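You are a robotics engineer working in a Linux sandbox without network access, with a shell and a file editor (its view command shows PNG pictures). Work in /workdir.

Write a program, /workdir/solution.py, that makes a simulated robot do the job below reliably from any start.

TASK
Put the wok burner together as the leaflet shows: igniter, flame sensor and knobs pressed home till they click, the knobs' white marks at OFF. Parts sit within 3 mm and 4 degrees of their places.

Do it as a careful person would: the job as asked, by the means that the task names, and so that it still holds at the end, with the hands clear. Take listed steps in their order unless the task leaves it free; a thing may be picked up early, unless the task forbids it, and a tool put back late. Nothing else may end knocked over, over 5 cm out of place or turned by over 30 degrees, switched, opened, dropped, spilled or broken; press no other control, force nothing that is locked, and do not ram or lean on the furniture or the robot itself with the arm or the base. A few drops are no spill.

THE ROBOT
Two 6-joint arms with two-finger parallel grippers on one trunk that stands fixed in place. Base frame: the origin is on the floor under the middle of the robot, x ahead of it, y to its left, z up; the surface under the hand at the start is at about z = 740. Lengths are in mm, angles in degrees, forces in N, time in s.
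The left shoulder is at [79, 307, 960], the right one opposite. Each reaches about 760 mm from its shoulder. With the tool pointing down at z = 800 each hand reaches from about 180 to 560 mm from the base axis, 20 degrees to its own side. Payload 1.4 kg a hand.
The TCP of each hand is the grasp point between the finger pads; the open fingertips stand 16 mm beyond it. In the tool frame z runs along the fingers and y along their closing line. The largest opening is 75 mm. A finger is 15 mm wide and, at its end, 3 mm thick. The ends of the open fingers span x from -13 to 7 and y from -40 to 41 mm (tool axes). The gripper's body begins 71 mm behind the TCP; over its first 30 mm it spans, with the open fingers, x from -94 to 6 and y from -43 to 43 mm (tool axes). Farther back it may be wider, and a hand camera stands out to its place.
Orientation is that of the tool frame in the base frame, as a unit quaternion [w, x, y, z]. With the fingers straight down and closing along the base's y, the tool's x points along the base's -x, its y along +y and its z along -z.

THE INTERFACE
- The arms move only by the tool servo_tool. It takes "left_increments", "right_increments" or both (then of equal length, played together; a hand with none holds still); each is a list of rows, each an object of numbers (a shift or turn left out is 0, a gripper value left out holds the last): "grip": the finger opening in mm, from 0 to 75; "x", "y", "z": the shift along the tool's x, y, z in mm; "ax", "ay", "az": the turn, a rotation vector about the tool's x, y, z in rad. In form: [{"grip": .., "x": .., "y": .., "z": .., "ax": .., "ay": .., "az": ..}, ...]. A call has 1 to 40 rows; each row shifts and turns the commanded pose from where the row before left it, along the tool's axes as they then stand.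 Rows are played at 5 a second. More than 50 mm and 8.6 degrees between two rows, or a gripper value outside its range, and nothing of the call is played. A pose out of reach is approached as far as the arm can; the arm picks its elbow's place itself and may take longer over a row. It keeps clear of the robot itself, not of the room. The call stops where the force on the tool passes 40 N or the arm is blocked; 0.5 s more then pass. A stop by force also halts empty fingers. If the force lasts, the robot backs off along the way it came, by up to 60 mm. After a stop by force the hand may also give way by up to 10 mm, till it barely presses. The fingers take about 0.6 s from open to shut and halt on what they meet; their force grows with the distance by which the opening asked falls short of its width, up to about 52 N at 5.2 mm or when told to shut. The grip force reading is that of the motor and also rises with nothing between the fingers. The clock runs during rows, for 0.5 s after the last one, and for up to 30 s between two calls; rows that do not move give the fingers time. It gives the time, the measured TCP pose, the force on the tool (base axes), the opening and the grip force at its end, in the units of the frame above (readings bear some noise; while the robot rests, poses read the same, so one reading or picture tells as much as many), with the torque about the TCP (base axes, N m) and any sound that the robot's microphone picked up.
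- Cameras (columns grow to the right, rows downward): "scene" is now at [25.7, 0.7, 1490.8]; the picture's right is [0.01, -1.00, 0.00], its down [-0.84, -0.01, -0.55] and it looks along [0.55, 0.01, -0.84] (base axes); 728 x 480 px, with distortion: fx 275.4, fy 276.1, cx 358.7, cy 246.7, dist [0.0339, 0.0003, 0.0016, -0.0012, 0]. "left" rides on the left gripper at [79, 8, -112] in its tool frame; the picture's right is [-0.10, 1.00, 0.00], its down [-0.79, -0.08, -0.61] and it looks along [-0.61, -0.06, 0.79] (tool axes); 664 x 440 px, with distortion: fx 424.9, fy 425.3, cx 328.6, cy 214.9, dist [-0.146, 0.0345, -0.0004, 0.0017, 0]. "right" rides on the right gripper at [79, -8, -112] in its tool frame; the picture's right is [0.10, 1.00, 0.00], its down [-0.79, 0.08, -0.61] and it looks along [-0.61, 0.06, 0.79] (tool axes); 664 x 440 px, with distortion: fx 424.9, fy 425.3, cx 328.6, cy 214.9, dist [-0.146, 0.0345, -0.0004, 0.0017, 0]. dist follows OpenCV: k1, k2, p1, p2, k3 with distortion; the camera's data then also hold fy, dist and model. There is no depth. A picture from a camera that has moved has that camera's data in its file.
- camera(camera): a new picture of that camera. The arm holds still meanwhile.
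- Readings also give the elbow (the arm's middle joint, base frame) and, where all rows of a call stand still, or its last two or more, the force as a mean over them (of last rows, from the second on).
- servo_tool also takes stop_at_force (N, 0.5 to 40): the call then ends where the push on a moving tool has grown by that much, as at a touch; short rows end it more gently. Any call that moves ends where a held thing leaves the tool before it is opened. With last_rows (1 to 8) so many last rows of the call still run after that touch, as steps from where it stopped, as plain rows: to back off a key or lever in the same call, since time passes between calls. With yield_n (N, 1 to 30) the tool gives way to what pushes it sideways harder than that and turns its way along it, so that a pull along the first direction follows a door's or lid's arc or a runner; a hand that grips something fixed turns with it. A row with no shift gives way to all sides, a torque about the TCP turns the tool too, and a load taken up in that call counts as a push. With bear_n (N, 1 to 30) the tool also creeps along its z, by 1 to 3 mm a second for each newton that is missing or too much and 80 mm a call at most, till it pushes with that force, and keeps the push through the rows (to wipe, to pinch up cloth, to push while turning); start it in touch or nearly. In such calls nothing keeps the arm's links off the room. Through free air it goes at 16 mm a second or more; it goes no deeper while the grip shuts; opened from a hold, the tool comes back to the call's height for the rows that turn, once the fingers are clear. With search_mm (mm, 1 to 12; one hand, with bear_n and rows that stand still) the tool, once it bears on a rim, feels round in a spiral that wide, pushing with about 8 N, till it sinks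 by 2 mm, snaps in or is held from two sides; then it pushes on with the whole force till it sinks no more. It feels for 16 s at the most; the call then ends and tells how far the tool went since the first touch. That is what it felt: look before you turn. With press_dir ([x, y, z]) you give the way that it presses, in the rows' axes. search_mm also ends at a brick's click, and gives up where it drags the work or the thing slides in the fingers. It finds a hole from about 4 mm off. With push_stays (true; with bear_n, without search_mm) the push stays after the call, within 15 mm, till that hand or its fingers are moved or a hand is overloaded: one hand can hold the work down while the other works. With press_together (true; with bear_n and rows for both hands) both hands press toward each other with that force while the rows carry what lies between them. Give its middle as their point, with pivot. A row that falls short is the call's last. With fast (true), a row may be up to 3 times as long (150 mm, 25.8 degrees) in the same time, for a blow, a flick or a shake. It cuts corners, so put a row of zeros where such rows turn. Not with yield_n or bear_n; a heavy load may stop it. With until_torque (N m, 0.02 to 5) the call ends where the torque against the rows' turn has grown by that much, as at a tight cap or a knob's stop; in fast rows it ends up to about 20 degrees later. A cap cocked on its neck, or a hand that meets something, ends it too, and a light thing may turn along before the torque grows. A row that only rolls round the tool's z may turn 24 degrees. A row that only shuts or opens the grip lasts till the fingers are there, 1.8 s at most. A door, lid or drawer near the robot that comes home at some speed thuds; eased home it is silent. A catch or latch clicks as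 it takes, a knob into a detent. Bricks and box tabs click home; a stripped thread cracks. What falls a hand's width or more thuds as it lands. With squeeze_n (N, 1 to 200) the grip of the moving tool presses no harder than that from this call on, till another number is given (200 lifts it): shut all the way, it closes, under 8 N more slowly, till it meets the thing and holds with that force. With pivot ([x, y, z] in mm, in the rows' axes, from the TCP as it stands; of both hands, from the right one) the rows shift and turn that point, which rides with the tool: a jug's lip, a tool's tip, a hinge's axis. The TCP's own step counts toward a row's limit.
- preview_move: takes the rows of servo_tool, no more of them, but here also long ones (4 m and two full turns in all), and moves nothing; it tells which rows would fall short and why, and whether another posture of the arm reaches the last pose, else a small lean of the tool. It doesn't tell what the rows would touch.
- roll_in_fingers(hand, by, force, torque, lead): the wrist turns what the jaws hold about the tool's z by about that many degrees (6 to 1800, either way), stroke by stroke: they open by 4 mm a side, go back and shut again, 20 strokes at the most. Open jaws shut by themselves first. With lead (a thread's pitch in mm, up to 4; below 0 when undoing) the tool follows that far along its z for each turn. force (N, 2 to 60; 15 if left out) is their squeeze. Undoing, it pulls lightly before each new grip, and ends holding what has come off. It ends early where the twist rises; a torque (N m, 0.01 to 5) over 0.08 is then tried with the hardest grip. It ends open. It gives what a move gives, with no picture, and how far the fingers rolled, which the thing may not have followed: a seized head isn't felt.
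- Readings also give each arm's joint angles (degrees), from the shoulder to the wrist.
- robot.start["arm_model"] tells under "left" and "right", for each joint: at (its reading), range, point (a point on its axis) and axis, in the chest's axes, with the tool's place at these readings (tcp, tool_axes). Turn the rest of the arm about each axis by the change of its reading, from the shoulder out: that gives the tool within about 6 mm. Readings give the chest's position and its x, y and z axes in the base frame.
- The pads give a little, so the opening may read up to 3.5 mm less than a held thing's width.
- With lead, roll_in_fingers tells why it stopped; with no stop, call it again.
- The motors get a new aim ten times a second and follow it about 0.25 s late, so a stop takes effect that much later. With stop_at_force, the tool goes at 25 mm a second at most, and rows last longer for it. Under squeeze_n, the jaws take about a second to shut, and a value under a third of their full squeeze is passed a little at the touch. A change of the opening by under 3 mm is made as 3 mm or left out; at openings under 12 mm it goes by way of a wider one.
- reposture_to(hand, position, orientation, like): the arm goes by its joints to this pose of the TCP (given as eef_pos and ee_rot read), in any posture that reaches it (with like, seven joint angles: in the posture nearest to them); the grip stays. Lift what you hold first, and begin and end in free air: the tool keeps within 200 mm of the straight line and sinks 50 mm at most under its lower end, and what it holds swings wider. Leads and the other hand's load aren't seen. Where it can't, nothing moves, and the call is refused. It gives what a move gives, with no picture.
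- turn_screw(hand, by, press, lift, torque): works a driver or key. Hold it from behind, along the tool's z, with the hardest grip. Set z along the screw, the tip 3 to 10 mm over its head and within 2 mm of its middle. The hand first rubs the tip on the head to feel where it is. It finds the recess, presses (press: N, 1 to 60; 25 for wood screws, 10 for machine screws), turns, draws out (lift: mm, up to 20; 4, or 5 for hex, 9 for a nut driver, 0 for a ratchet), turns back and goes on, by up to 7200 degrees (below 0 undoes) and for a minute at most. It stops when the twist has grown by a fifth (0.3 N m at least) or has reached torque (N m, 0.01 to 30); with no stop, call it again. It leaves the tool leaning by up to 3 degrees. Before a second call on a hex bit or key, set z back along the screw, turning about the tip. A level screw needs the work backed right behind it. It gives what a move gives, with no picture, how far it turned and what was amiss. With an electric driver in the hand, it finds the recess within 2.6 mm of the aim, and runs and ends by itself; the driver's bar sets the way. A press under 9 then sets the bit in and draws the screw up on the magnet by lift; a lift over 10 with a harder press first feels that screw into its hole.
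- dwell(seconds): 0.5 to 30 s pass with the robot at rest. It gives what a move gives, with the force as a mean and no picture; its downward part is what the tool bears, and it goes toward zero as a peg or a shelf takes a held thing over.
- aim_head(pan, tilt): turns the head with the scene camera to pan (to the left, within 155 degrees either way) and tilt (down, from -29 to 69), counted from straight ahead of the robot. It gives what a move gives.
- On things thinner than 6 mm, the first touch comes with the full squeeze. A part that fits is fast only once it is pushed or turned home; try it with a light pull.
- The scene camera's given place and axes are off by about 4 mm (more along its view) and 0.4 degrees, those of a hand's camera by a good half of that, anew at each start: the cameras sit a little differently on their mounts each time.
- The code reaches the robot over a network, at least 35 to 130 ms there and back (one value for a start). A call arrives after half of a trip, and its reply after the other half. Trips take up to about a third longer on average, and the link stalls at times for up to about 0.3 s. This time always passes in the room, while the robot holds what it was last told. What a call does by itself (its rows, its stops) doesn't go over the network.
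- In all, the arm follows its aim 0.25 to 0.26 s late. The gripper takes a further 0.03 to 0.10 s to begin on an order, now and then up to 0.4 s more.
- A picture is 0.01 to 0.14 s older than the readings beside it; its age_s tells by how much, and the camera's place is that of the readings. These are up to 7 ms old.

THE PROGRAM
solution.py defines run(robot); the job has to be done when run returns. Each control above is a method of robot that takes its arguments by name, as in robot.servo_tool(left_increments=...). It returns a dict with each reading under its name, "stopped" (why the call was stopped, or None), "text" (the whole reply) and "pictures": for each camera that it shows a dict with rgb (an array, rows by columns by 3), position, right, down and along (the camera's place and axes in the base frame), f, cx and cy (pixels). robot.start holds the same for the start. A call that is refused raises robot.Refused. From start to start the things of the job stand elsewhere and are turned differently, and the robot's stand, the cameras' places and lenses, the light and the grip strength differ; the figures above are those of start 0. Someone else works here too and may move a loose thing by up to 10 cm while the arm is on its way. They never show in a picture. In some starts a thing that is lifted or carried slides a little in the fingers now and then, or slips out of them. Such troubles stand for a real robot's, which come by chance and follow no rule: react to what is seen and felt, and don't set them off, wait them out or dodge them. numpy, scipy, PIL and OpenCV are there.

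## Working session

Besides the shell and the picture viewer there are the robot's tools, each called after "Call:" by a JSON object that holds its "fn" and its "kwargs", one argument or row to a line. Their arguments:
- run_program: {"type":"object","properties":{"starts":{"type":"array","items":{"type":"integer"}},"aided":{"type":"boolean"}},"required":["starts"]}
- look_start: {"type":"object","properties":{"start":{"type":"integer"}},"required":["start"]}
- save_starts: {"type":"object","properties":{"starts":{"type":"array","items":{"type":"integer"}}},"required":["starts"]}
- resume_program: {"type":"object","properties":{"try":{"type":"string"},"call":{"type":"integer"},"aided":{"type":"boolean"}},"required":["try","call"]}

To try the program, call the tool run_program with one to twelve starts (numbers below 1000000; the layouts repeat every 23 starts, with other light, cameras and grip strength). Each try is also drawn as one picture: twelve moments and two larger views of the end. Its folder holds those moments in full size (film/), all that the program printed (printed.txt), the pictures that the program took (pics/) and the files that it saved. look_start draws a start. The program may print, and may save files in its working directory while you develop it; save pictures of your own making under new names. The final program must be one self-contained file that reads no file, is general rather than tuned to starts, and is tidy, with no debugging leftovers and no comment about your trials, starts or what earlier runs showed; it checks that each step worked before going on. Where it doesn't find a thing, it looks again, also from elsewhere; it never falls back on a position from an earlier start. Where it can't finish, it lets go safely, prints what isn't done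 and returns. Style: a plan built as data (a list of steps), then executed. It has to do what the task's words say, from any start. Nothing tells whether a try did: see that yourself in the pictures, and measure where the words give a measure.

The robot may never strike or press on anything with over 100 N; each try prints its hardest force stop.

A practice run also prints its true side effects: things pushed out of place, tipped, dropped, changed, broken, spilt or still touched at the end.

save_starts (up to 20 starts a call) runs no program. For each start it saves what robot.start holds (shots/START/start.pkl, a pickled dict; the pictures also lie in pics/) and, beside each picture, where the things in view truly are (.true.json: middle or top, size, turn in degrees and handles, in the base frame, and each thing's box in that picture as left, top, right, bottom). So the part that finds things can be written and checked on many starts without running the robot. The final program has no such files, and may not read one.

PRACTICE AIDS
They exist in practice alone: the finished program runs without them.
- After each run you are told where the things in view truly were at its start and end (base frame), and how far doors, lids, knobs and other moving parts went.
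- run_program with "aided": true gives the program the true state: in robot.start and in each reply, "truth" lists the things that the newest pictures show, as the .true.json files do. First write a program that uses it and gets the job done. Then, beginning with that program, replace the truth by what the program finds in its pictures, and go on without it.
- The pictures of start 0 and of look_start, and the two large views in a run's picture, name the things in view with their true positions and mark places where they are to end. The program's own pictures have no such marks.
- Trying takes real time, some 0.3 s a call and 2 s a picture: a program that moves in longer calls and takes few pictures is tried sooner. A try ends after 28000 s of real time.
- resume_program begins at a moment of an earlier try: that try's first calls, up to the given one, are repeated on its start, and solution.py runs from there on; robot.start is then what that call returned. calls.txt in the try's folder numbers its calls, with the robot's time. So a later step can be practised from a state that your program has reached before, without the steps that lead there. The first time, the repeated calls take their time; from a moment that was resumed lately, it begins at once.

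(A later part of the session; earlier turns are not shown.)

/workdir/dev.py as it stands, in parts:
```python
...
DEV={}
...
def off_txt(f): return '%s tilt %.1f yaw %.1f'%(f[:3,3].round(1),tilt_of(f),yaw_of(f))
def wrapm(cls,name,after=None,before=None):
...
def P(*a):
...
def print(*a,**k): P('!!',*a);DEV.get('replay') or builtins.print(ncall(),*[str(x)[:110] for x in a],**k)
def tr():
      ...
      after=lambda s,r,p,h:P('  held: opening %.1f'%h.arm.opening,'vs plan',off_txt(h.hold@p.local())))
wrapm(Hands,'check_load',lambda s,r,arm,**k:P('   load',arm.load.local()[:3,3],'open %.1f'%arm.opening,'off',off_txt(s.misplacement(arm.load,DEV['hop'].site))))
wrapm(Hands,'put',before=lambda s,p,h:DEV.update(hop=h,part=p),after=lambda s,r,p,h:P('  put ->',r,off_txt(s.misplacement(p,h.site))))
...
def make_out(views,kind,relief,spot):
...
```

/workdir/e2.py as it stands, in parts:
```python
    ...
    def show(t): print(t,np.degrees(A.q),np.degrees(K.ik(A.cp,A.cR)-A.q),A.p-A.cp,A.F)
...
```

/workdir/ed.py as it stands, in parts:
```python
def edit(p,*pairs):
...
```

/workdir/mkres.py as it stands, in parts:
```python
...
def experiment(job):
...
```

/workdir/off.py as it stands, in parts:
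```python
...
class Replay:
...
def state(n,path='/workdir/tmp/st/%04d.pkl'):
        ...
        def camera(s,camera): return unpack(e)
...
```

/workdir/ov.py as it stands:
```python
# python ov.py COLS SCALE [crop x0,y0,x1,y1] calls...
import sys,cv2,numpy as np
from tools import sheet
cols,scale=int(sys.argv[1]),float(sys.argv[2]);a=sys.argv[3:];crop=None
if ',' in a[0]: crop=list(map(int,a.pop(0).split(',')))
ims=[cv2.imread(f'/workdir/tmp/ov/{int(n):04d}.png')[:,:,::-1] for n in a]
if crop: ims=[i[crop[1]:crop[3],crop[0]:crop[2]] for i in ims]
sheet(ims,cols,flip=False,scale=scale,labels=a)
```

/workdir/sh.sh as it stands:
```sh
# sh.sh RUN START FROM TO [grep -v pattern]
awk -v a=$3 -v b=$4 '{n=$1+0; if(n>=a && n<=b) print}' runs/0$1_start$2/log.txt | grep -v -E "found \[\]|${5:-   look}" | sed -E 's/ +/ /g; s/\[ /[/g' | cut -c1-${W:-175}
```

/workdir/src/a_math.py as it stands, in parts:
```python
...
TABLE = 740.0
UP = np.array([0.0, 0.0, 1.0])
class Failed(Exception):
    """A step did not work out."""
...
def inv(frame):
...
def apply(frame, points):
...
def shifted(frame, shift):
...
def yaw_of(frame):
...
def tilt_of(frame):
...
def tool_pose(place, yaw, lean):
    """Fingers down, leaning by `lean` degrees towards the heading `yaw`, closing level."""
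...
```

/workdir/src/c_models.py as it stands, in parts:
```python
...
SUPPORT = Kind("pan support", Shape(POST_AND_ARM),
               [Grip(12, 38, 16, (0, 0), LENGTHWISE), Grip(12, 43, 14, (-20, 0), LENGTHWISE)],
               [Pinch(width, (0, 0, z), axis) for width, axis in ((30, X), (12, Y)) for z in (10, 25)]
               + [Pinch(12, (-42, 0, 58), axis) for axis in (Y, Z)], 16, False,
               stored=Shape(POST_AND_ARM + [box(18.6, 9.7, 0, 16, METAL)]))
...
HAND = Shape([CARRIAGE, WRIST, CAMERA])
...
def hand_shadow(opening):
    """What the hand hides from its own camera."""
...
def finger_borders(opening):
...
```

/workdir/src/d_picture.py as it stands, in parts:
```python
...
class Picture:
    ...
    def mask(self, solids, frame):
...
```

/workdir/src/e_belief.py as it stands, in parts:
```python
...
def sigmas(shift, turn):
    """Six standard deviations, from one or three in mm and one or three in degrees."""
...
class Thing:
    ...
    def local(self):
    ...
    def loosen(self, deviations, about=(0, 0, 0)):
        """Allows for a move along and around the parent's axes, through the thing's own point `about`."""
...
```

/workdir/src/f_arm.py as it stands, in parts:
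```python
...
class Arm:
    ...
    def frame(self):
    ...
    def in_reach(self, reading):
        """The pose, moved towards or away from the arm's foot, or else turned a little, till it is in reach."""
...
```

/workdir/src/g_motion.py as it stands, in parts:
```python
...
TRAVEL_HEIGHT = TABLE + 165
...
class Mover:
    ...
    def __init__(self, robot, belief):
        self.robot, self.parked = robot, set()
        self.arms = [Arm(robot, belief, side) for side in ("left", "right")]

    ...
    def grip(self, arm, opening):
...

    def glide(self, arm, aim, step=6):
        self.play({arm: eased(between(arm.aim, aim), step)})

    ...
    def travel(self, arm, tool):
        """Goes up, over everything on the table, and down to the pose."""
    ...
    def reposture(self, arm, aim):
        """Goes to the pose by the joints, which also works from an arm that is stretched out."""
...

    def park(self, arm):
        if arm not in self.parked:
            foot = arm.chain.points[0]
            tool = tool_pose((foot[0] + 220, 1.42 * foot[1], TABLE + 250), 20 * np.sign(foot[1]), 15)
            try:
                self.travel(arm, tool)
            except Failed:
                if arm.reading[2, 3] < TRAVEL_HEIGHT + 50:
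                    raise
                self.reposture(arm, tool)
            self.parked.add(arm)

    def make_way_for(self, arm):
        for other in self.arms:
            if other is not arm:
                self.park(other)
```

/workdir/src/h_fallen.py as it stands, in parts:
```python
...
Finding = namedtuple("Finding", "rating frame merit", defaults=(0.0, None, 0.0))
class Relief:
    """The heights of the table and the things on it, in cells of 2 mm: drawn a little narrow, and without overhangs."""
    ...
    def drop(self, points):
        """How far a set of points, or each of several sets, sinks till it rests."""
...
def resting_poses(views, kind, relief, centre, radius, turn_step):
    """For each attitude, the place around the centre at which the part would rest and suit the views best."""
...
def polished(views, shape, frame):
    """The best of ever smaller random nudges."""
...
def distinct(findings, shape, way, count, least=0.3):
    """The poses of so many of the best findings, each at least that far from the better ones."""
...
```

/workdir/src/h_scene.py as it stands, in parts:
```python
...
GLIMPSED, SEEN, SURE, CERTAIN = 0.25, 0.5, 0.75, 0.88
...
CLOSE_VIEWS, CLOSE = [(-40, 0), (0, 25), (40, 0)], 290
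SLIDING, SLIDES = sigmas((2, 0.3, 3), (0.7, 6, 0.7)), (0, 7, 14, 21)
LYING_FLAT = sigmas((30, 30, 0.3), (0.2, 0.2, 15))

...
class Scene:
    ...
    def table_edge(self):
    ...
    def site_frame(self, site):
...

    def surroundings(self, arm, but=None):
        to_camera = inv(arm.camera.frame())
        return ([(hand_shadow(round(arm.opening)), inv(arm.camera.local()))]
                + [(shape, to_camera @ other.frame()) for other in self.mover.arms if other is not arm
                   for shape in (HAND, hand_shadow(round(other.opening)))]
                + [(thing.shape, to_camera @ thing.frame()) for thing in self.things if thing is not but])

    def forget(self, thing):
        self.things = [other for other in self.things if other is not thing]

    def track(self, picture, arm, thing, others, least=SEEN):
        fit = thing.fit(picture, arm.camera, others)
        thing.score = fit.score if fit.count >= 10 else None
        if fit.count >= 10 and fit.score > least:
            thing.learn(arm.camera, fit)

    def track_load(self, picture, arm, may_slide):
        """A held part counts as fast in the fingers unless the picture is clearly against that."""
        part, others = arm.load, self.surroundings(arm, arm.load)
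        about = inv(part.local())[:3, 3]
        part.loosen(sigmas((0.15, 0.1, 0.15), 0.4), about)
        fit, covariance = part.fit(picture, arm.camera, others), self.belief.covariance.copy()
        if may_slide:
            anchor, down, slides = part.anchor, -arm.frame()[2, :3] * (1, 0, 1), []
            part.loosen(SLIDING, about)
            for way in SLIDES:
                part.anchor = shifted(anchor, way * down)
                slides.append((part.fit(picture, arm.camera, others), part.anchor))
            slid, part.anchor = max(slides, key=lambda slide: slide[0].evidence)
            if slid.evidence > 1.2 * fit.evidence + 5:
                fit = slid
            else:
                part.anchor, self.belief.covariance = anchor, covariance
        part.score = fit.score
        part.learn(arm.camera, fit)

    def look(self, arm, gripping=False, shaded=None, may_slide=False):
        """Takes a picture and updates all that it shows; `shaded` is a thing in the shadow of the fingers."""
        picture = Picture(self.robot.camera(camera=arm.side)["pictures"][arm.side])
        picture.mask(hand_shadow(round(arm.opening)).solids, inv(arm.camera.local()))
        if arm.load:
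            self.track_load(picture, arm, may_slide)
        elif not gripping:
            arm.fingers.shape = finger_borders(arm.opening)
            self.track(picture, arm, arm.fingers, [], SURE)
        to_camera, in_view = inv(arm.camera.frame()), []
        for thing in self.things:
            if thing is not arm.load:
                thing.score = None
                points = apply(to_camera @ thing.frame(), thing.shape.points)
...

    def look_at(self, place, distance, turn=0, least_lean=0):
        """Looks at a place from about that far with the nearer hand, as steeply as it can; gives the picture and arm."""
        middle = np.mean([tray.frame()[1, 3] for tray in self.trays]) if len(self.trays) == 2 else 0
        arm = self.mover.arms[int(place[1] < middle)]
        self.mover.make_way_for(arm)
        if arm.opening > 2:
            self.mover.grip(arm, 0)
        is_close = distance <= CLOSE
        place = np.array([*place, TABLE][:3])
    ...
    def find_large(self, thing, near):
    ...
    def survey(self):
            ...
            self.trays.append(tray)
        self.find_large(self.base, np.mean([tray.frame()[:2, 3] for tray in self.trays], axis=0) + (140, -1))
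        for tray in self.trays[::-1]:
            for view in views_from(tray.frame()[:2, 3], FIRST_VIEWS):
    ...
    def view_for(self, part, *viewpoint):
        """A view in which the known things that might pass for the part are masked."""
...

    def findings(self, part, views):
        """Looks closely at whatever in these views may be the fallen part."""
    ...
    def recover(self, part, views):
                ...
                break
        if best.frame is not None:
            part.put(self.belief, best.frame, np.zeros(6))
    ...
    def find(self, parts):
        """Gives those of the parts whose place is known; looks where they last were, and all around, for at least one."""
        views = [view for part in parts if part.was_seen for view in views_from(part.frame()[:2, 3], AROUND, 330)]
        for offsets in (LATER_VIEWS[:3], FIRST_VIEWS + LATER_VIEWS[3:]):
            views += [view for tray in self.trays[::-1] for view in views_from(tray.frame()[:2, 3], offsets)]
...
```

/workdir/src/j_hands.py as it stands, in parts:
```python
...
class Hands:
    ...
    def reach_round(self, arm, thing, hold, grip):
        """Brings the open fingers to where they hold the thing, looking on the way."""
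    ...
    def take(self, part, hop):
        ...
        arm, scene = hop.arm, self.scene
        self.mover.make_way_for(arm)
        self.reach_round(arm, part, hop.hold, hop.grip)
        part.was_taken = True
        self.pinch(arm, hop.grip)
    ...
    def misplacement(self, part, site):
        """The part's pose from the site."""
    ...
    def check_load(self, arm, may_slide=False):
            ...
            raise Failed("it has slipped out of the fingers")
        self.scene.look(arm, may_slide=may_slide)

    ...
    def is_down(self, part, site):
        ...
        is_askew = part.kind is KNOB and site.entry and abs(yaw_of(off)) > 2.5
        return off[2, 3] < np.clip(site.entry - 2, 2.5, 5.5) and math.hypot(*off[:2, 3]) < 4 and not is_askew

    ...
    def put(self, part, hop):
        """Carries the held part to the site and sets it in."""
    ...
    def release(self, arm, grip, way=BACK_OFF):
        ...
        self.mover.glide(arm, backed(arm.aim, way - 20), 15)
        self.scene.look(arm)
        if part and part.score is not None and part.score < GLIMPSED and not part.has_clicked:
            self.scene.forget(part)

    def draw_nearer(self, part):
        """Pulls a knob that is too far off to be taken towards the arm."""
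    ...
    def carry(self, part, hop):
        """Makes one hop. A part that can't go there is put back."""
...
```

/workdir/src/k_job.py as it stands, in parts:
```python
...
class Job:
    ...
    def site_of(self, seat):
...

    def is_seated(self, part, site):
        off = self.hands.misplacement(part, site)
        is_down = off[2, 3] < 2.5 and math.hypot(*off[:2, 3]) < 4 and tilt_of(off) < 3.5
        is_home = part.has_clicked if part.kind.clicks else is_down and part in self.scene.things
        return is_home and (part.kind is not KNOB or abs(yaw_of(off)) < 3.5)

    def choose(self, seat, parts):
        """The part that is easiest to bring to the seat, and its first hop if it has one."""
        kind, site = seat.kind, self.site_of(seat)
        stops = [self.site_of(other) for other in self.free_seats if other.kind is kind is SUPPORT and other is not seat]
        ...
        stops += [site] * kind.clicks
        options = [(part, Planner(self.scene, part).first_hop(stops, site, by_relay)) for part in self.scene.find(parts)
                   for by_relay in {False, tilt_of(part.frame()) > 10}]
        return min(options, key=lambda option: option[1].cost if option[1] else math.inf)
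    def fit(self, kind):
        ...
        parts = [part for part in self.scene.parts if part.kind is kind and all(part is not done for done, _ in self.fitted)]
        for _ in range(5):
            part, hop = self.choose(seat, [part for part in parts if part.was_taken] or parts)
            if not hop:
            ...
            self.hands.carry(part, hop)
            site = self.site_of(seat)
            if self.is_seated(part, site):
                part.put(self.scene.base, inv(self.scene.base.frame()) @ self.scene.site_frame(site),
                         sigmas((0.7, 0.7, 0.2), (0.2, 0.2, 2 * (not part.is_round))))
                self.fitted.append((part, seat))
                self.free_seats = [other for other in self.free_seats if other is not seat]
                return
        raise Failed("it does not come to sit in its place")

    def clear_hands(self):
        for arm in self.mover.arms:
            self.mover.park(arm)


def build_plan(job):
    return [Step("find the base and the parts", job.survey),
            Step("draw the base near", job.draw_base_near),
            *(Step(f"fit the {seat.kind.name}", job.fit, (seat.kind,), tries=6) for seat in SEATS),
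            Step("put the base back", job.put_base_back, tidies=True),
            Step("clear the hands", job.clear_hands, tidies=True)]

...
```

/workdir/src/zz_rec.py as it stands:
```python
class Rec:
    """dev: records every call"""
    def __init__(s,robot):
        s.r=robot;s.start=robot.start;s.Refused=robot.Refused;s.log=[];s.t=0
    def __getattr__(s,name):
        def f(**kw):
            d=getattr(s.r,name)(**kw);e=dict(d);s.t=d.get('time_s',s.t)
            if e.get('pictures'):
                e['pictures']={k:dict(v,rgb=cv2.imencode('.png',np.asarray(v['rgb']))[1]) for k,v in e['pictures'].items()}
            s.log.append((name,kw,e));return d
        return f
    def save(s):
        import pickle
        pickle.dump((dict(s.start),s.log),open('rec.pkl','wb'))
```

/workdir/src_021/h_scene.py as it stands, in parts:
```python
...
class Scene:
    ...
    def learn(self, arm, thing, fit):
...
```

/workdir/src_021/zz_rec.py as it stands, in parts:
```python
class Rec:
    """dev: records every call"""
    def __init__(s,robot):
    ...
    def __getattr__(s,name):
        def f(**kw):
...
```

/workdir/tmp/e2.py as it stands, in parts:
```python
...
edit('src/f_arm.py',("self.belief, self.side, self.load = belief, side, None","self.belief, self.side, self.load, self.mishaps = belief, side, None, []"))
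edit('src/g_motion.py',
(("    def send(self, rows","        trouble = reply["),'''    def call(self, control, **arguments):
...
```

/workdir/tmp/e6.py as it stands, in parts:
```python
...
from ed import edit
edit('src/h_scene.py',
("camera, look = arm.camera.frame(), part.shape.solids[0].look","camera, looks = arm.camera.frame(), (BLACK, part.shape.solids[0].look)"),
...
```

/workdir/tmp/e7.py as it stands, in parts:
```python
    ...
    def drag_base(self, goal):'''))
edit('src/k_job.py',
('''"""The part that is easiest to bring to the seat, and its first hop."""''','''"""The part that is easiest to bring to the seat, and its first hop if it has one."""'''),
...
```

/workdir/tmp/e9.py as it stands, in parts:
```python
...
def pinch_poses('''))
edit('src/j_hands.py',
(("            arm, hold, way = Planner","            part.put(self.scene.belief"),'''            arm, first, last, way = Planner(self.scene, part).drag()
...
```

```bash
cd /workdir && cat /tmp/bash_jobs.1000/4c3823d446d9/stdout | cut -c1-80 | tail -5; cat > t12.py <<'E'
# real slides: truth against the fast estimate at each may_slide look
from off import *
import off,re
def truth_of(sc,e,part):
    T=e['truth'];b=[t for t in T if 'base' in t['name']];tr=[t for t in T if 'tray' in t['name']]
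    return T,b
rows=[]
for f in sorted(glob.glob('tmp/ds/slide_*.pkl')):
    st,n=map(int,re.findall(r'_(\d+)',f)[-2:])
    sc,arm,gr=state(n,f'/workdir/tmp/ds/slide_{st}_%04d.pkl');e=sc.robot.camera(0);part=arm.load
    T=e['truth'];b=[t for t in T if 'base' in t['name']]
    fast=part.local().copy();sc.look(arm,may_slide=True);got=part.local()
    ch=inv(fast)@got
    if not b: continue
    sh=np.array(b[0]['centre'],float)[:2]-sc.base.frame()[:2,3]
    ft=arm.frame()@fast;mid=apply(ft,part.shape.middle)+np.r_[sh,0]
    t=min([t for t in T if 'base' not in t['name'] and 'tray' not in t['name']],key=lambda t:np.linalg.norm(t['centre']-mid))
    d=np.array(t['centre'])-mid
    rows.append((st,n,part.kind.name,d,t['tilt'],tilt_of(ft),tilt_of(part.frame()),apply(part.frame(),part.shape.middle)+np.r_[sh,0]-mid,part.score))
    if abs(d[2])>3 or abs(t['tilt']-tilt_of(ft))>3 or np.linalg.norm(ch[:3,3])>2.5:
        print(st,n,part.kind.name[:12].ljust(12),'true d',d.round(),'tilt true %d fast %.0f got %.0f'%(t['tilt'],tilt_of(ft),tilt_of(part.frame())),'est d',rows[-1][7].round(),'sc %.2f'%part.score,flush=True)
print(len(rows))
E
python t12.py
```

```text
718 1383 END ['igner', 'flaor', 'burdy', 'outwn', 'outng', 'innwn', 'innap', 'pa
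606 1046 END ['igner', 'flaor', 'burdy', 'outwn', 'outng', 'innwn', 'innap', 'pa
535  914 END ['igner', 'flaor', 'burdy', 'outwn', 'outng', 'innwn', 'innap', 'pa
573 1044 END ['igner', 'flaor', 'burdy', 'outwn', 'outng', 'innwn', 'innap', 'pa
504M	tmp/ds
46 93 igniter      true d [-0. -1. -6.] tilt true 1 fast 1 got 1 est d [0. 0. 0.] sc 0.71
46 376 pan support  true d [ 2.  0. -5.] tilt true 7 fast 5 got 8 est d [ 1. -1. -3.] sc 0.81
50 276 pan support  true d [ -1.   3. -22.] tilt true 5 fast 4 got 4 est d [ -3.  -1. -18.] sc 0.95
50 290 pan support  true d [  6.  10. -12.] tilt true 11 fast 5 got 11 est d [  1.   7. -12.] sc 0.82
50 307 pan support  true d [ 2.  2. -1.] tilt true 12 fast 3 got 12 est d [-2. -4. -2.] sc 0.82
50 381 pan support  true d [ 2.  4. -5.] tilt true 7 fast 4 got 5 est d [ 2.  1. -1.] sc 0.79
51 468 pan support  true d [ -3.   2. -12.] tilt true 7 fast 7 got 6 est d [-1.  1. -8.] sc 0.93
51 481 pan support  true d [ -7.  -3. -11.] tilt true 5 fast 5 got 3 est d [ 0. -1. -7.] sc 0.94
51 502 pan support  true d [-7. -2. -7.] tilt true 5 fast 4 got 5 est d [ 0.  1. -6.] sc 0.87
55 187 burner body  true d [-1. -0. -5.] tilt true 2 fast 2 got 2 est d [ 0. -0. -1.] sc 0.56
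55 500 pan support  true d [-1.  3. -4.] tilt true 7 fast 4 got 5 est d [ 1.  0. -1.] sc 0.89
55 533 pan support  true d [ 4.  0. -3.] tilt true 7 fast 7 got 6 est d [ 1. -0. -1.] sc 0.93
55 574 pan support  true d [-1.  4. -3.] tilt true 3 fast 7 got 3 est d [ 2.  2. -3.] sc 0.83
60 319 pan support  true d [ 2. -2. -3.] tilt true 4 fast 4 got 4 est d [-0. -0.  0.] sc 0.80
60 507 pan support  true d [-4.  4. -1.] tilt true 4 fast 4 got 4 est d [-1.  2.  0.] sc 0.87
68 89 igniter      true d [-0.  0. -4.] tilt true 1 fast 1 got 1 est d [ 1.  0. -0.] sc 0.69
68 452 pan support  true d [-1.  2. -5.] tilt true 8 fast 7 got 13 est d [  1.   4. -15.] sc 0.79
70 322 pan support  true d [-2. -2. -4.] tilt true 9 fast 4 got 6 est d [-2.  3. -2.] sc 0.85
70 356 pan support  true d [ 2. -6. -6.] tilt true 12 fast 4 got 7 est d [ 1. -1. -4.] sc 0.92
70 371 pan support  true d [ 1. -5. -4.] tilt true 2 fast 5 got 5 est d [ 0.  0. -0.] sc 0.85
70 386 pan support  true d [-11.  -8.  -4.] tilt true 3 fast 5 got 5 est d [ 0. -0. -0.] sc 0.81
70 403 pan support  true d [-12.  -7.  -3.] tilt true 5 fast 7 got 7 est d [-0.  0.  0.] sc 0.81
70 420 pan support  true d [-11.  -6.  -3.] tilt true 2 fast 5 got 5 est d [ 0. -0. -0.] sc 0.96
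70 499 pan support  true d [ 0.  1. -1.] tilt true 6 fast 5 got 8 est d [ -4.   5. -32.] sc 0.43
72 323 pan support  true d [-1.  2. -5.] tilt true 4 fast 4 got 5 est d [-0.  0.  0.] sc 0.87
72 412 pan support  true d [-1. -4. -1.] tilt true 3 fast 4 got 2 est d [-0. -3. -0.] sc 0.82
72 449 pan support  true d [-1. -3. -2.] tilt true 4 fast 4 got 3 est d [-1. -2. -0.] sc 0.80
72 486 pan support  true d [-2. -2. -1.] tilt true 4 fast 4 got 2 est d [-1. -2.  0.] sc 0.79
72 619 pan support  true d [ 2.  2. -3.] tilt true 6 fast 7 got 15 est d [ 3.  4. -9.] sc 0.86
72 636 pan support  true d [-0.  0.  6.] tilt true 24 fast 6 got 6 est d [ 0. -0.  0.] sc 0.91
75 403 pan support  true d [-2. -5.  0.] tilt true 3 fast 4 got 2 est d [-2. -2.  1.] sc 0.94
76 398 pan support  true d [-1. -3. -1.] tilt true 6 fast 7 got 6 est d [-1. -2. -1.] sc 0.91
77 444 pan support  true d [ 2.  0. -1.] tilt true 4 fast 5 got 5 est d [ 2. -0. -0.] sc 0.92
79 123 flame sensor true d [ 2.  1. -5.] tilt true 6 fast 0 got 5 est d [ 2.  2. -7.] sc 0.89
79 140 flame sensor true d [-1. -3.  4.] tilt true 2 fast 1 got 1 est d [ 0.  0. -0.] sc 0.84
79 219 outer cap ri true d [-1.  1. -2.] tilt true 6 fast 2 got 6 est d [-0.  1. -2.] sc 0.96
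81 139 burner body  true d [-0. -0. -6.] tilt true 2 fast 3 got 3 est d [-0.  1. -4.] sc 0.73
81 296 pan support  true d [ -1.   1. -20.] tilt true 5 fast 4 got 6 est d [ -2.   0. -18.] sc 0.94
81 316 pan support  true d [ 3.  3. -4.] tilt true 9 fast 3 got 8 est d [ 3.  3. -1.] sc 0.96
81 412 pan support  true d [-1.  2. -4.] tilt true 9 fast 7 got 9 est d [-0.  1. -3.] sc 0.78
82 468 knob         true d [-1. -2. -7.] tilt true 4 fast 1 got 1 est d [-1. -0. -6.] sc 0.52
270
```

```bash
cd /workdir && cp -r src src_027 && cat ed.py && cat > tmp/e.py <<'E'
from ed import edit
edit('src/g_motion.py',
('''        self.robot, self.parked = robot, set()
''','''        self.robot, self.parked, self.middle = robot, set(), 0.0
'''),
(('    def park(self, arm):',None),'''    def park(self, arm):
        """A hand waits beside the middle line of the work, and watches the work past its shut fingers."""
        if arm not in self.parked:
            foot = arm.chain.points[0]
            side = np.sign(foot[1])
            tool = arm.in_reach(tool_pose((foot[0] + 230, self.middle + 380 * side, TABLE + 260), -38 * side, 26))
            try:
                self.travel(arm, tool)
            except Failed:
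                if arm.reading[2, 3] < TRAVEL_HEIGHT + 50:
                    raise
                self.reposture(arm, tool)
            self.shut(arm)
            self.parked.add(arm)

    def other(self, arm):
        return self.arms[arm is self.arms[0]]
'''),
('''    def glide(self, arm, aim, step=6):''','''    def shut(self, arm):
        if arm.opening > 2 and not arm.load:
            self.grip(arm, 0)

    def glide(self, arm, aim, step=6):'''))
edit('src/h_scene.py',
(('    def surroundings(self, arm, but=None):','    def forget('),'''    def surroundings(self, arm, but=None):
        to_camera, other = inv(arm.camera.frame()), self.mover.other(arm)
        return ([(hand_shadow(round(arm.opening)), inv(arm.camera.local()))]
                + [(shape, to_camera @ other.frame()) for shape in (HAND, hand_shadow(round(other.opening)))]
                + [(thing.shape, to_camera @ thing.frame()) for thing in self.things if thing is not but])

'''),
(('    def track(self, picture','        to_camera, in_view'),'''    def track(self, picture, arm, thing, others, least=SEEN):
        """Corrects the thing's pose if the picture shows it; gives how many edges speak for it."""
        fit = thing.fit(picture, arm.camera, others)
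        thing.score = fit.score if fit.count >= 10 else None
        if fit.count >= 10 and fit.score > least:
            thing.learn(arm.camera, fit)
        return fit.evidence

    def watchers(self, arm, part):
        """The hands to look with. The one that holds a support sees it edge on, so the waiting one helps."""
        return [other for other in self.mover.parked - {arm} if part.kind is SUPPORT] + [arm]

    def track_load(self, arm, may_slide):
        """A held part counts as fast in the fingers unless the pictures are clearly against that."""
        part, belief, outcomes = arm.load, self.belief, []
        views = [(self.look(eye, but=part), eye) for eye in (self.watchers(arm, part) if may_slide else [arm])]
        anchor, mean, covariance, about = part.anchor, belief.mean, belief.covariance, inv(part.local())[:3, 3]
        for way, play, doubt in [FAST, *SLIDES * may_slide]:
            part.anchor = shifted(anchor, -way * arm.frame()[2, :3] * (1, 0, 1))
            belief.mean, belief.covariance = mean.copy(), covariance.copy()
            part.loosen(play, about)
            evidence = sum(self.track(picture, eye, part, self.surroundings(eye, part), GLIMPSED) for picture, eye in views)
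            outcomes.append(((evidence + 25) / doubt, part.anchor, belief.mean, belief.covariance))
        _, part.anchor, belief.mean, belief.covariance = max(outcomes, key=lambda outcome: outcome[0])

    def look(self, arm, gripping=False, shaded=None, but=None):
        """Takes a picture and updates all that it shows; `shaded` is a thing in the shadow of the fingers."""
        picture = Picture(self.robot.camera(camera=arm.side)["pictures"][arm.side])
        picture.mask(hand_shadow(round(arm.opening)).solids, inv(arm.camera.local()))
        if not gripping and not arm.load:
            arm.fingers.shape = finger_borders(arm.opening)
            self.track(picture, arm, arm.fingers, [], SURE)
'''),
('''            if thing is not arm.load:
                thing.score''','''            if thing is not arm.load and thing is not but:
                thing.score'''),
('''SLIDING, SLIDES = sigmas((2, 0.3, 3), (0.7, 6, 0.7)), (0, 7, 14, 21)
''','''# What a held part may have done: how far it has slid down, how much it may differ from that, and how unlikely it is.
FAST = 0, sigmas((0.15, 0.1, 0.15), 0.4), 1
SLIDES = [(way, sigmas((2, 0.3, 3), (0.8, 6, 0.8)), 1.2) for way in (0, 7, 14, 21)]
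'''),
('''        middle = np.mean([tray.frame()[1, 3] for tray in self.trays]) if len(self.trays) == 2 else 0
        arm = self.mover.arms[int(place[1] < middle)]
        self.mover.make_way_for(arm)
        if arm.opening > 2:
            self.mover.grip(arm, 0)
''','''        arm = self.mover.arms[int(place[1] < self.mover.middle)]
        self.mover.park(self.mover.other(arm))
        self.mover.shut(arm)
'''),
('''        self.find_large(self.base, np.mean([tray.frame()[:2, 3] for tray in self.trays], axis=0) + (140, -1))
''','''        x, self.mover.middle = np.mean([tray.frame()[:2, 3] for tray in self.trays], axis=0)
        self.find_large(self.base, (x + 140, self.mover.middle - 1))
'''),
(('    def findings(self, part, views):','        if best.frame is not None'),'''    def suspects(self, part, views, relief):
        """The spots at which the fallen part may lie: right under where it last was, and whatever these views show."""
        shape = part.shape
        spots = [apply(part.frame(), shape.middle) - relief.drop(apply(part.frame(), shape.points)) * UP]
        yield spots[0]
        for place, distance, turn in views:
            view = [self.view_for(part, place, distance, turn)]
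            guesses = distinct(resting_poses(view, part.kind, relief, place, distance / 2, 90), shape, shape.reach, 12)
            for guess in distinct([polished(view, shape, guess) for guess in guesses], shape, 2 * shape.reach, 3, 0.6):
                spot = apply(guess, shape.middle)
                if spot[0] > self.table_edge() and min(np.linalg.norm(spot - spots, axis=1)) > 0.6 * shape.reach:
                    spots.append(spot)
                    yield spot

    def recover(self, part, views):
        """Seeks a part that has fallen: it may lie any way up, and on top of other things."""
        best, relief = Finding(SEEN), Relief(self.things)
        for spot in self.suspects(part, views, relief):
            finding = make_out([self.view_for(part, spot, CLOSE, *view) for view in CLOSE_VIEWS], part.kind, relief, spot)
            best = max(best, finding, key=lambda found: found.rating)
            if best.rating > SURE:
                break
'''))
edit('src/j_hands.py',
('''        self.mover.make_way_for(arm)
        self.reach_round(arm, part, hop.hold, hop.grip)
        part.was_taken''','''        self.mover.park(self.mover.other(arm))
        self.reach_round(arm, part, hop.hold, hop.grip)
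        part.was_taken'''),
('''            self.mover.make_way_for(arm)
''','''            self.mover.park(self.mover.other(arm))
'''),
('self.scene.look(arm, may_slide=may_slide)','self.scene.track_load(arm, may_slide)'),
('''        return off[2, 3] < np.clip(site.entry - 2, 2.5, 5.5) and''','''        return -5 < off[2, 3] < np.clip(site.entry - 2, 2.5, 5.5) and'''),
('''        self.scene.look(arm)
        if part and part.score is not None and part.score < GLIMPSED and not part.has_clicked:
            self.scene.forget(part)
''','''        for eye in self.scene.watchers(arm, part) if part else [arm]:
            self.scene.look(eye)
            if part and part.score is not None:
                if part.score < (GLIMPSED if eye is arm else SEEN) and not part.has_clicked:
                    self.scene.forget(part)
                break
'''))
edit('src/k_job.py',
(('    def is_seated(self','    def choose('),'''    def is_seated(self, part, site):
        off, middle = self.hands.misplacement(part, site), part.shape.middle
        if np.linalg.norm((apply(off, middle) - middle)[:2]) > 4 + 4 * part.has_clicked:
            return False
        if part.kind.clicks:
            return part.has_clicked and (part.is_round or abs(yaw_of(off)) < 3.5)
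        return off[2, 3] < 2.5 and tilt_of(off) < (3.5 if part.is_round else 6)

'''),
('for part in self.scene.find(parts)\n','for part in parts\n'),
(('        for _ in range(5):\n            part, hop','    def clear_hands'),'''        site = self.site_of(seat)
        for _ in range(6):
            known = self.scene.find([part for part in parts if part.was_taken] or parts)
            if self.is_seated(known[0], site):
                return self.count_in(known[0], seat)
            part, hop = self.choose(seat, known)
            if hop:
                self.hands.carry(part, hop)
            else:
                self.hands.draw_nearer(part)
        raise Failed("it does not come to sit in its place")

    def count_in(self, part, seat):
        base = self.scene.base
        part.put(base, inv(base.frame()) @ self.scene.site_frame(self.site_of(seat)),
                 sigmas((0.7, 0.7, 0.2), (0.2, 0.2, 2 * (not part.is_round))))
        self.fitted.append((part, seat))
        self.free_seats = [other for other in self.free_seats if other is not seat]

'''))
E
python tmp/e.py; grep -n "make_way_for" src/*.py *.py | head; sed -n '/def draw_base_near/,/def put_base/p' src/k_job.py; cat mkres.py
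```

```text
def edit(p,*pairs):
    p='/workdir/'+p;s=open(p).read()
    for a,b in pairs:
        if isinstance(a,tuple):
            i=s.index(a[0]);j=s.index(a[1],i) if a[1] else len(s);s=s[:i]+b+s[j:]
        else:
            assert s.count(a)==1,(p,a,s.count(a));s=s.replace(a,b)
    open(p,'w').write(s)
solution.py:926:    def make_way_for(self, arm):
solution.py:1149:        self.mover.make_way_for(arm)
solution.py:1506:        self.mover.make_way_for(arm)
solution.py:1667:            self.mover.make_way_for(arm)
    def draw_base_near(self):
        """The burner is out of reach where it stands, so the base is drawn in between the trays."""
        x, y = np.mean([tray.frame()[:2, 3] for tray in self.scene.trays], axis=0)
        self.move_base(pose((x - 60, y, TABLE), yaw=90 * round(yaw_of(self.base_home) / 90)))

    def put_base_back(self):
# python mkres.py JOB.pkl [exp.py]: dev solution that goes on from a saved job (use resume_program at that call)
import sys,base64,os
os.system('cat src/[a-y]_*.py src/zz_rec.py dev.py > solution.py')
with open('solution.py','a') as f:
    f.write('STATE=%r\n'%base64.b64encode(open(sys.argv[1],'rb').read()))
    f.write('''
def experiment(job):
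    global Job,build_plan
    plan=build_plan(job);first=2+len(job.fitted)
    build_plan=lambda _:plan[first:];Job=type('Job',(),{'__init__':lambda s,r:None,'__module__':job.__class__.__module__})
    class Same(job.__class__):
        def __new__(c,r): return job
    Job=job.__class__;new,init=Job.__new__,Job.__init__
    Job.__new__=staticmethod(lambda c,*a:job if a else object.__new__(c));Job.__init__=lambda s,r:None
    _run0(DEV['rec'])
_run0=_run
def _run(rec):
    job,DEV['call0']=loads(base64.b64decode(STATE));DEV['job']=job
    for a in job.mover.arms:
        if not hasattr(a,'swivel'): a.swivel=0;a.slack=np.zeros(6)
    experiment(job)
''')
    if len(sys.argv)>2: f.write(open(sys.argv[2]).read())
os.system('python -m pyflakes solution.py 2>/dev/null | grep -v redefin | head')
```

```bash
cd /workdir && ls runs/027_start70/job_* runs/027_start72/job_* | xargs -n1 basename | tr '\n' ' '; python - <<'E'
from ed import edit
edit('mkres.py',("    experiment(job)\n'''","""    if not hasattr(job.mover,'middle'): job.mover.middle=np.mean([t.frame()[1,3] for t in job.scene.trays]);job.mover.parked=set()
    experiment(job)\n'''"""))
edit('dev.py',("wrapm(Hands,'check_load',lambda s,r,arm,**k:P('   load',arm.load.local()[:3,3],'open %.1f'%arm.opening,'off',off_txt(s.misplacement(arm.load,DEV['hop'].site))))",
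"wrapm(Hands,'check_load',lambda s,r,arm,**k:P('   load',arm.load.local()[:3,3],'open %.1f'%arm.opening,'sc %.2f'%(arm.load.score or 0),'off',off_txt(s.misplacement(arm.load,DEV['hop'].site)),'wt %.0f'%tilt_of(arm.load.frame()),tr()))"))
E
python mkres.py runs/027_start70/job_0331.pkl 2>&1 | tail -1
```

```text
job_0073.pkl job_0111.pkl job_0140.pkl job_0168.pkl job_0189.pkl job_0218.pkl job_0248.pkl job_0275.pkl job_0307.pkl job_0448.pkl job_0483.pkl job_0538.pkl job_0547.pkl job_0923.pkl job_1337.pkl job_1346.pkl job_1355.pkl job_0080.pkl job_0120.pkl job_0159.pkl job_0189.pkl job_0213.pkl job_0246.pkl job_0272.pkl job_0308.pkl job_0340.pkl job_0507.pkl job_0575.pkl job_0663.pkl job_1039.pkl job_1431.pkl job_1446.pkl job_1484.pkl job_1499.pkl FileNotFoundError: [Errno 2] No such file or directory: 'runs/027_start70/job_0331.pkl'
```

```bash
cd /workdir && python mkres.py runs/027_start72/job_0308.pkl 2>&1 | tail -3
```

```text
(no output)
```

Call:
{"fn": "resume_program", "kwargs": {
  "try": "027_start72",
  "call": 308,
  "aided": true
}}

```text
start 72: the program ran to its end; ended at 1098 s after 331 calls; force stops 0; side effects: none; picture: runs/028_start72/film.png
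truly, at the start (base frame, mm): wok burner base middle [631.0, 16.0, 783.0], turned -87.0 degrees; burner body middle [587.0, 258.0, 762.0], turned -93.0 degrees; outer crown middle [427.0, 267.0, 752.0], turned -93.0 degrees; outer cap ring middle [514.0, 385.0, 750.0], turned -93.0 degrees; inner crown middle [624.0, 391.0, 758.0], turned -93.0 degrees; inner cap middle [399.0, 403.0, 751.0], turned -93.0 degrees; pan support middle [457.0, -247.0, 777.0], turned -91.0 degrees; pan support middle [455.0, -367.0, 777.0], turned -91.0 degrees; pan support middle [532.0, -249.0, 777.0], turned -91.0 degrees; pan support middle [530.0, -369.0, 777.0], turned -91.0 degrees; igniter pin middle [387.0, -244.0, 765.0], turned -91.0 degrees; flame sensor middle [385.0, -344.0, 765.0], turned -91.0 degrees; gas knob middle [700.0, -230.0, 755.0], turned -134.0 degrees; burner parts tray middle [491.0, -305.0, 750.0], turned -91.0 degrees; burner parts tray middle [505.0, 317.0, 745.0], turned -93.0 degrees
truly, at the end (base frame, mm): wok burner base middle [626.0, 20.0, 783.0], turned -87.0 degrees; burner body middle [655.0, 22.0, 828.0], turned -121.0 degrees; outer crown middle [655.0, 21.0, 834.0], turned -120.0 degrees; outer cap ring middle [655.0, 21.0, 842.0], turned -100.0 degrees; inner crown middle [654.0, 22.0, 840.0], turned -166.0 degrees; inner cap middle [654.0, 22.0, 854.0], turned -136.0 degrees; pan support middle [594.0, 77.0, 843.0], turned 138.0 degrees; pan support middle [711.0, 82.0, 843.0], turned 47.0 degrees; pan support middle [600.0, -40.0, 843.0], turned -132.0 degrees; pan support middle [716.0, -35.0, 843.0], turned -42.0 degrees; igniter pin middle [652.0, 93.0, 831.0], turned -73.0 degrees; flame sensor middle [659.0, -51.0, 831.0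], turned -61.0 degrees; gas knob middle [513.0, 70.0, 829.0], turned -86.0 degrees; gas knob middle [518.0, -40.0, 829.0], turned -87.0 degrees; burner parts tray middle [491.0, -305.0, 750.0], turned -91.0 degrees; burner parts tray middle [505.0, 317.0, 745.0], turned -93.0 degrees
638 The burner is put together.
```

```bash
cd /workdir && W=190 bash sh.sh 28 72 308 520 "steer|   look|     " | head -70; python rp.py 28 72 308 350 > tmp/o.txt; ls tmp/ov | tr '\n' ' '
```

```text
308 0 TAKE panrt [448. -390. 744.] right w 12 lean 35 last [-74. 104. 70.] cost 9
322 527 held: opening 11.8 vs plan [-1.1 -0.1 0.4] tilt 0.2 yaw 0.0
327 540 load [18.3 0.4 66.2] open 11.8 sc 0.73 off [-11. 1.6 41.3] tilt 4.7 yaw -0.2 wt 5 TRUE [520 55 885] y44 t5
329 544 load [18.4 0.4 65.9] open 11.8 sc 0.71 off [4.2 1.7 25.7] tilt 5.3 yaw 0.2 wt 5 TRUE [528 63 867] y45 t5
331 546 sink [-1 -1 0]
337 558 load [18.6 0.4 65.8] open 11.8 sc 0.48 off [-2.2 -14.5 2.5] tilt 2.2 yaw -0.4 wt 2 TRUE [536 50 845] y43 t2
341 562 load [18.4 0.5 66. ] open 11.8 sc 0.45 off [-5.5 -1.9 60.4] tilt 3.9 yaw 0.6 wt 4 TRUE [522 58 903] y45 t4
344 567 load [18.3 0.5 65.9] open 11.8 sc 0.63 off [3.4 -2.7 26.5] tilt 5.9 yaw -0.0 wt 6 TRUE [527 62 868] y44 t6
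349 572 sink [-1 1 0]
354 582 load [18.3 0.5 65.8] open 11.8 sc 0.36 off [0.9 0.3 0.3] tilt 0.7 yaw 0.1 wt 0 TRUE [526 62 844] y44 t1
354 582 put -> None [0.9 0.3 0.3] tilt 0.7 yaw 0.1
359 588 released [0.1 -1.8 0.6] tilt 1.1 yaw -0.2 TRUE [526 62 843] y44 t0
359 588 TAKE panrt [523. -392. 744.] right w 12 lean 40 last [74. 104. 70.] cost 17
377 617 held: opening 11.8 vs plan [1.4 0.4 0.5] tilt 0.8 yaw -0.9
381 625 load [30.6 0.3 44.6] open 11.8 sc 0.40 off [-4.1 -3.1 63.1] tilt 5.2 yaw -0.1 wt 5 TRUE [523 -56 907] y-44 t4
385 631 load [30.6 0.3 44.6] open 11.8 sc 0.92 off [-4.8 4. 26.5] tilt 5.6 yaw 0.3 wt 6 TRUE [526 -52 871] y-44 t5
391 636 sink [1 -1 0]
397 648 load [30.9 0.5 44.4] open 11.8 sc 0.90 off [0.8 0.2 -0.2] tilt 0.7 yaw 0.1 wt 1 TRUE [527 -55 843] y-44 t0
397 648 put -> None [0.8 0.2 -0.2] tilt 0.7 yaw 0.1
402 654 released [0.6 0.2 -0.5] tilt 1.3 yaw -0.5 TRUE [528 -55 843] y-44 t0
402 654 TAKE panrt [450. -270. 744.] right w 12 lean 10 stop [108. 30. 70.] cost 16
415 679 held: opening 11.8 vs plan [0.7 0.2 1.7] tilt 0.8 yaw 0.4
420 691 load [25.3 -0.3 54.4] open 11.8 sc 0.84 off [-1.5 6.5 43.4] tilt 1.5 yaw -2.0 wt 2 TRUE [487 -121 886] y149 t1
423 696 load [25.3 0.3 54.4] open 11.8 sc 0.93 off [1.4 -0.2 10.6] tilt 0.5 yaw 1.0 wt 0 TRUE [488 -114 853] y151 t0
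426 699 sink None
428 700 load [25.3 0.2 54.4] open 11.8 sc 0.81 off [0.4 -1.9 0.3] tilt 0.1 yaw -0.2 wt 0 TRUE [490 -114 843] y150 t0
428 700 put -> None [0.4 -1.9 0.3] tilt 0.1 yaw -0.2
433 706 released [0.1 -1.9 -1.7] tilt 1.9 yaw -1.3 TRUE [490 -114 843] y150 t0
433 706 TAKE panrt [465. -102. 809.] left w 12 lean 35 last [-74. -44. 70.] cost 7
449 733 held: opening 11.8 vs plan [1.1 0.6 0.8] tilt 0.4 yaw -0.2
453 740 load [28.5 -0.8 45.2] open 11.8 sc 0.54 off [12.2 -1.3 73.8] tilt 7.0 yaw -1.0 wt 7 TRUE [403 67 914] y136 t8
455 745 load [28.4 -0.9 45.4] open 11.8 sc 0.79 off [4.6 -2.7 26.5] tilt 5.4 yaw -0.2 wt 5 TRUE [409 64 868] y137 t6
456 746 sink [-1 1 0]
461 756 load [28.4 -0.9 45.4] open 11.8 sc 0.00 off [-0.9 0.5 -0.3] tilt 0.3 yaw -0.2 wt 0 TRUE [411 61 843] y137 t1
461 756 put -> None [-0.9 0.5 -0.3] tilt 0.3 yaw -0.2
466 762 released [0. -0. -1.2] tilt 2.2 yaw -0.5 TRUE [410 62 843] y136 t0
466 762 TAKE panrt [525. -271. 744.] right w 12 lean 5 last [74. -44. 70.] cost 7
480 784 held: opening 11.8 vs plan [1.7 -0.5 0.4] tilt 0.4 yaw 1.5
484 792 load [21.4 0.7 57.8] open 11.8 sc 0.85 off [-0.4 0.4 64.9] tilt 5.0 yaw -0.4 wt 5 TRUE [413 -59 908] y-136 t4
487 798 load [21.8 0.5 57.7] open 11.8 sc 0.87 off [-3.6 -2.2 25.6] tilt 5.2 yaw -0.6 wt 5 TRUE [412 -55 869] y-136 t5
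491 801 sink [1 1 0]
496 810 load [22.1 0.7 57.5] open 11.8 sc 0.68 off [1. 0.1 1.7] tilt 0.8 yaw 0.3 wt 1 TRUE [411 -56 844] y-135 t1
496 810 put -> None [1. 0.1 1.7] tilt 0.8 yaw 0.3
501 816 released [-0.2 -0.9 -1.3] tilt 3.6 yaw 1.2 TRUE [411 -56 843] y-135 t0
501 816 TAKE knoob [695. -232. 740.] right w 42 lean 40 last [-55. -110. 74.] cost 18
515 858 held: opening 39.5 vs plan [-1.4 0.7 1.3] tilt 1.1 yaw -1.0
518 867 load [4.9 0.4 18.8] open 39.5 sc 0.24 off [5.1 2.4 61. ] tilt 0.9 yaw 0.3 wt 1 TRUE [331 52 890] y-89 t1
520 871 load [5. 0.4 18.7] open 39.5 sc 0.68 off [0.1 0.9 21. ] tilt 0.4 yaw 0.5 wt 0 TRUE [329 57 850] y-89 t1
0313.png 0317.png 0322.png 0326.png 0327.png 0329.png 0337.png 0340.png 0341.png 0344.png 
```

```bash
cd /workdir && python rp.py 28 72 308 502 > tmp/o.txt; grep -E "^(326|340|359|380|402|419|433|452|466|483|501) .*look" tmp/o.txt | cut -c1-150; python ov.py 2 0.6 326 359 380 402 452 501
```

```text
326  540    look l f0.95 tray0.97 tray0.91 base0.78 panrt0.87 igner0.86 panrt0.82 panrt0.74 panrt0.88 knoob0.83 knoob0.70 outwn0.84 innap0.66 outng0.7
340  562    look l f0.96 tray0.97 tray0.91 base0.75 panrt0.48 igner0.86 panrt0.81 panrt0.80 panrt0.89 knoob0.86 knoob0.79 outwn0.86 innap0.63 outng0.7
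359  588    look l f0.89 tray0.97 tray0.88 base0.76 panrt0.76 igner0.85 panrt0.79 panrt0.77 panrt0.90 knoob0.83 knoob0.83 outwn0.88 innap0.67 outng0.7
380  625    look l f0.89 tray0.97 tray0.90 base0.75 panrt0.92 igner0.86 panrt0.80 panrt0.78 panrt0.71 knoob0.84 knoob0.86 outwn0.91 innap0.75 outng0.7
402  654    look l f0.89 tray0.96 tray0.90 base0.72 panrt0.92 igner0.85 panrt0.84 panrt0.79 panrt0.96 knoob0.84 knoob0.87 outwn0.91 innap0.78 outng0.7
419  691    look l f0.90 tray0.96 tray0.90 base0.73 panrt0.90 igner0.86 panrt0.65 panrt0.85 panrt0.96 knoob0.84 knoob0.87 outwn0.86 innap0.69 outng0.7
433  706    look l f0.90 tray0.97 tray0.92 base0.73 panrt0.90 igner0.86 panrt0.70 panrt0.84 panrt0.96 knoob0.85 knoob0.91 outwn0.86 innap0.78 outng0.7
452  740    look r f0.82 tray0.92 tray0.84 base0.90 flaor0.62 panrt0.93 panrt0.69 panrt0.95 panrt0.92 knoob0.84 knoob0.80 outwn0.89 innap0.59 outng0.8
466  762    look r f0.82 tray0.91 tray0.84 base0.88 flaor0.62 panrt0.93 panrt0.94 panrt0.95 panrt0.93 knoob0.83 knoob0.82 outwn0.88 innap0.59 outng0.8
483  792    look l f0.89 tray0.94 tray0.85 base0.25 panrt0.74 igner0.83 panrt0.75 panrt0.69 panrt0.96 knoob0.80 knoob0.88 outwn0.84 innap0.75 outng0.7
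501  816    look l f0.90 tray0.97 tray0.89 base0.73 panrt0.73 igner0.79 panrt0.74 panrt0.82 panrt0.96 knoob0.79 knoob0.93 outwn0.87 innap0.81 outng0.8
```

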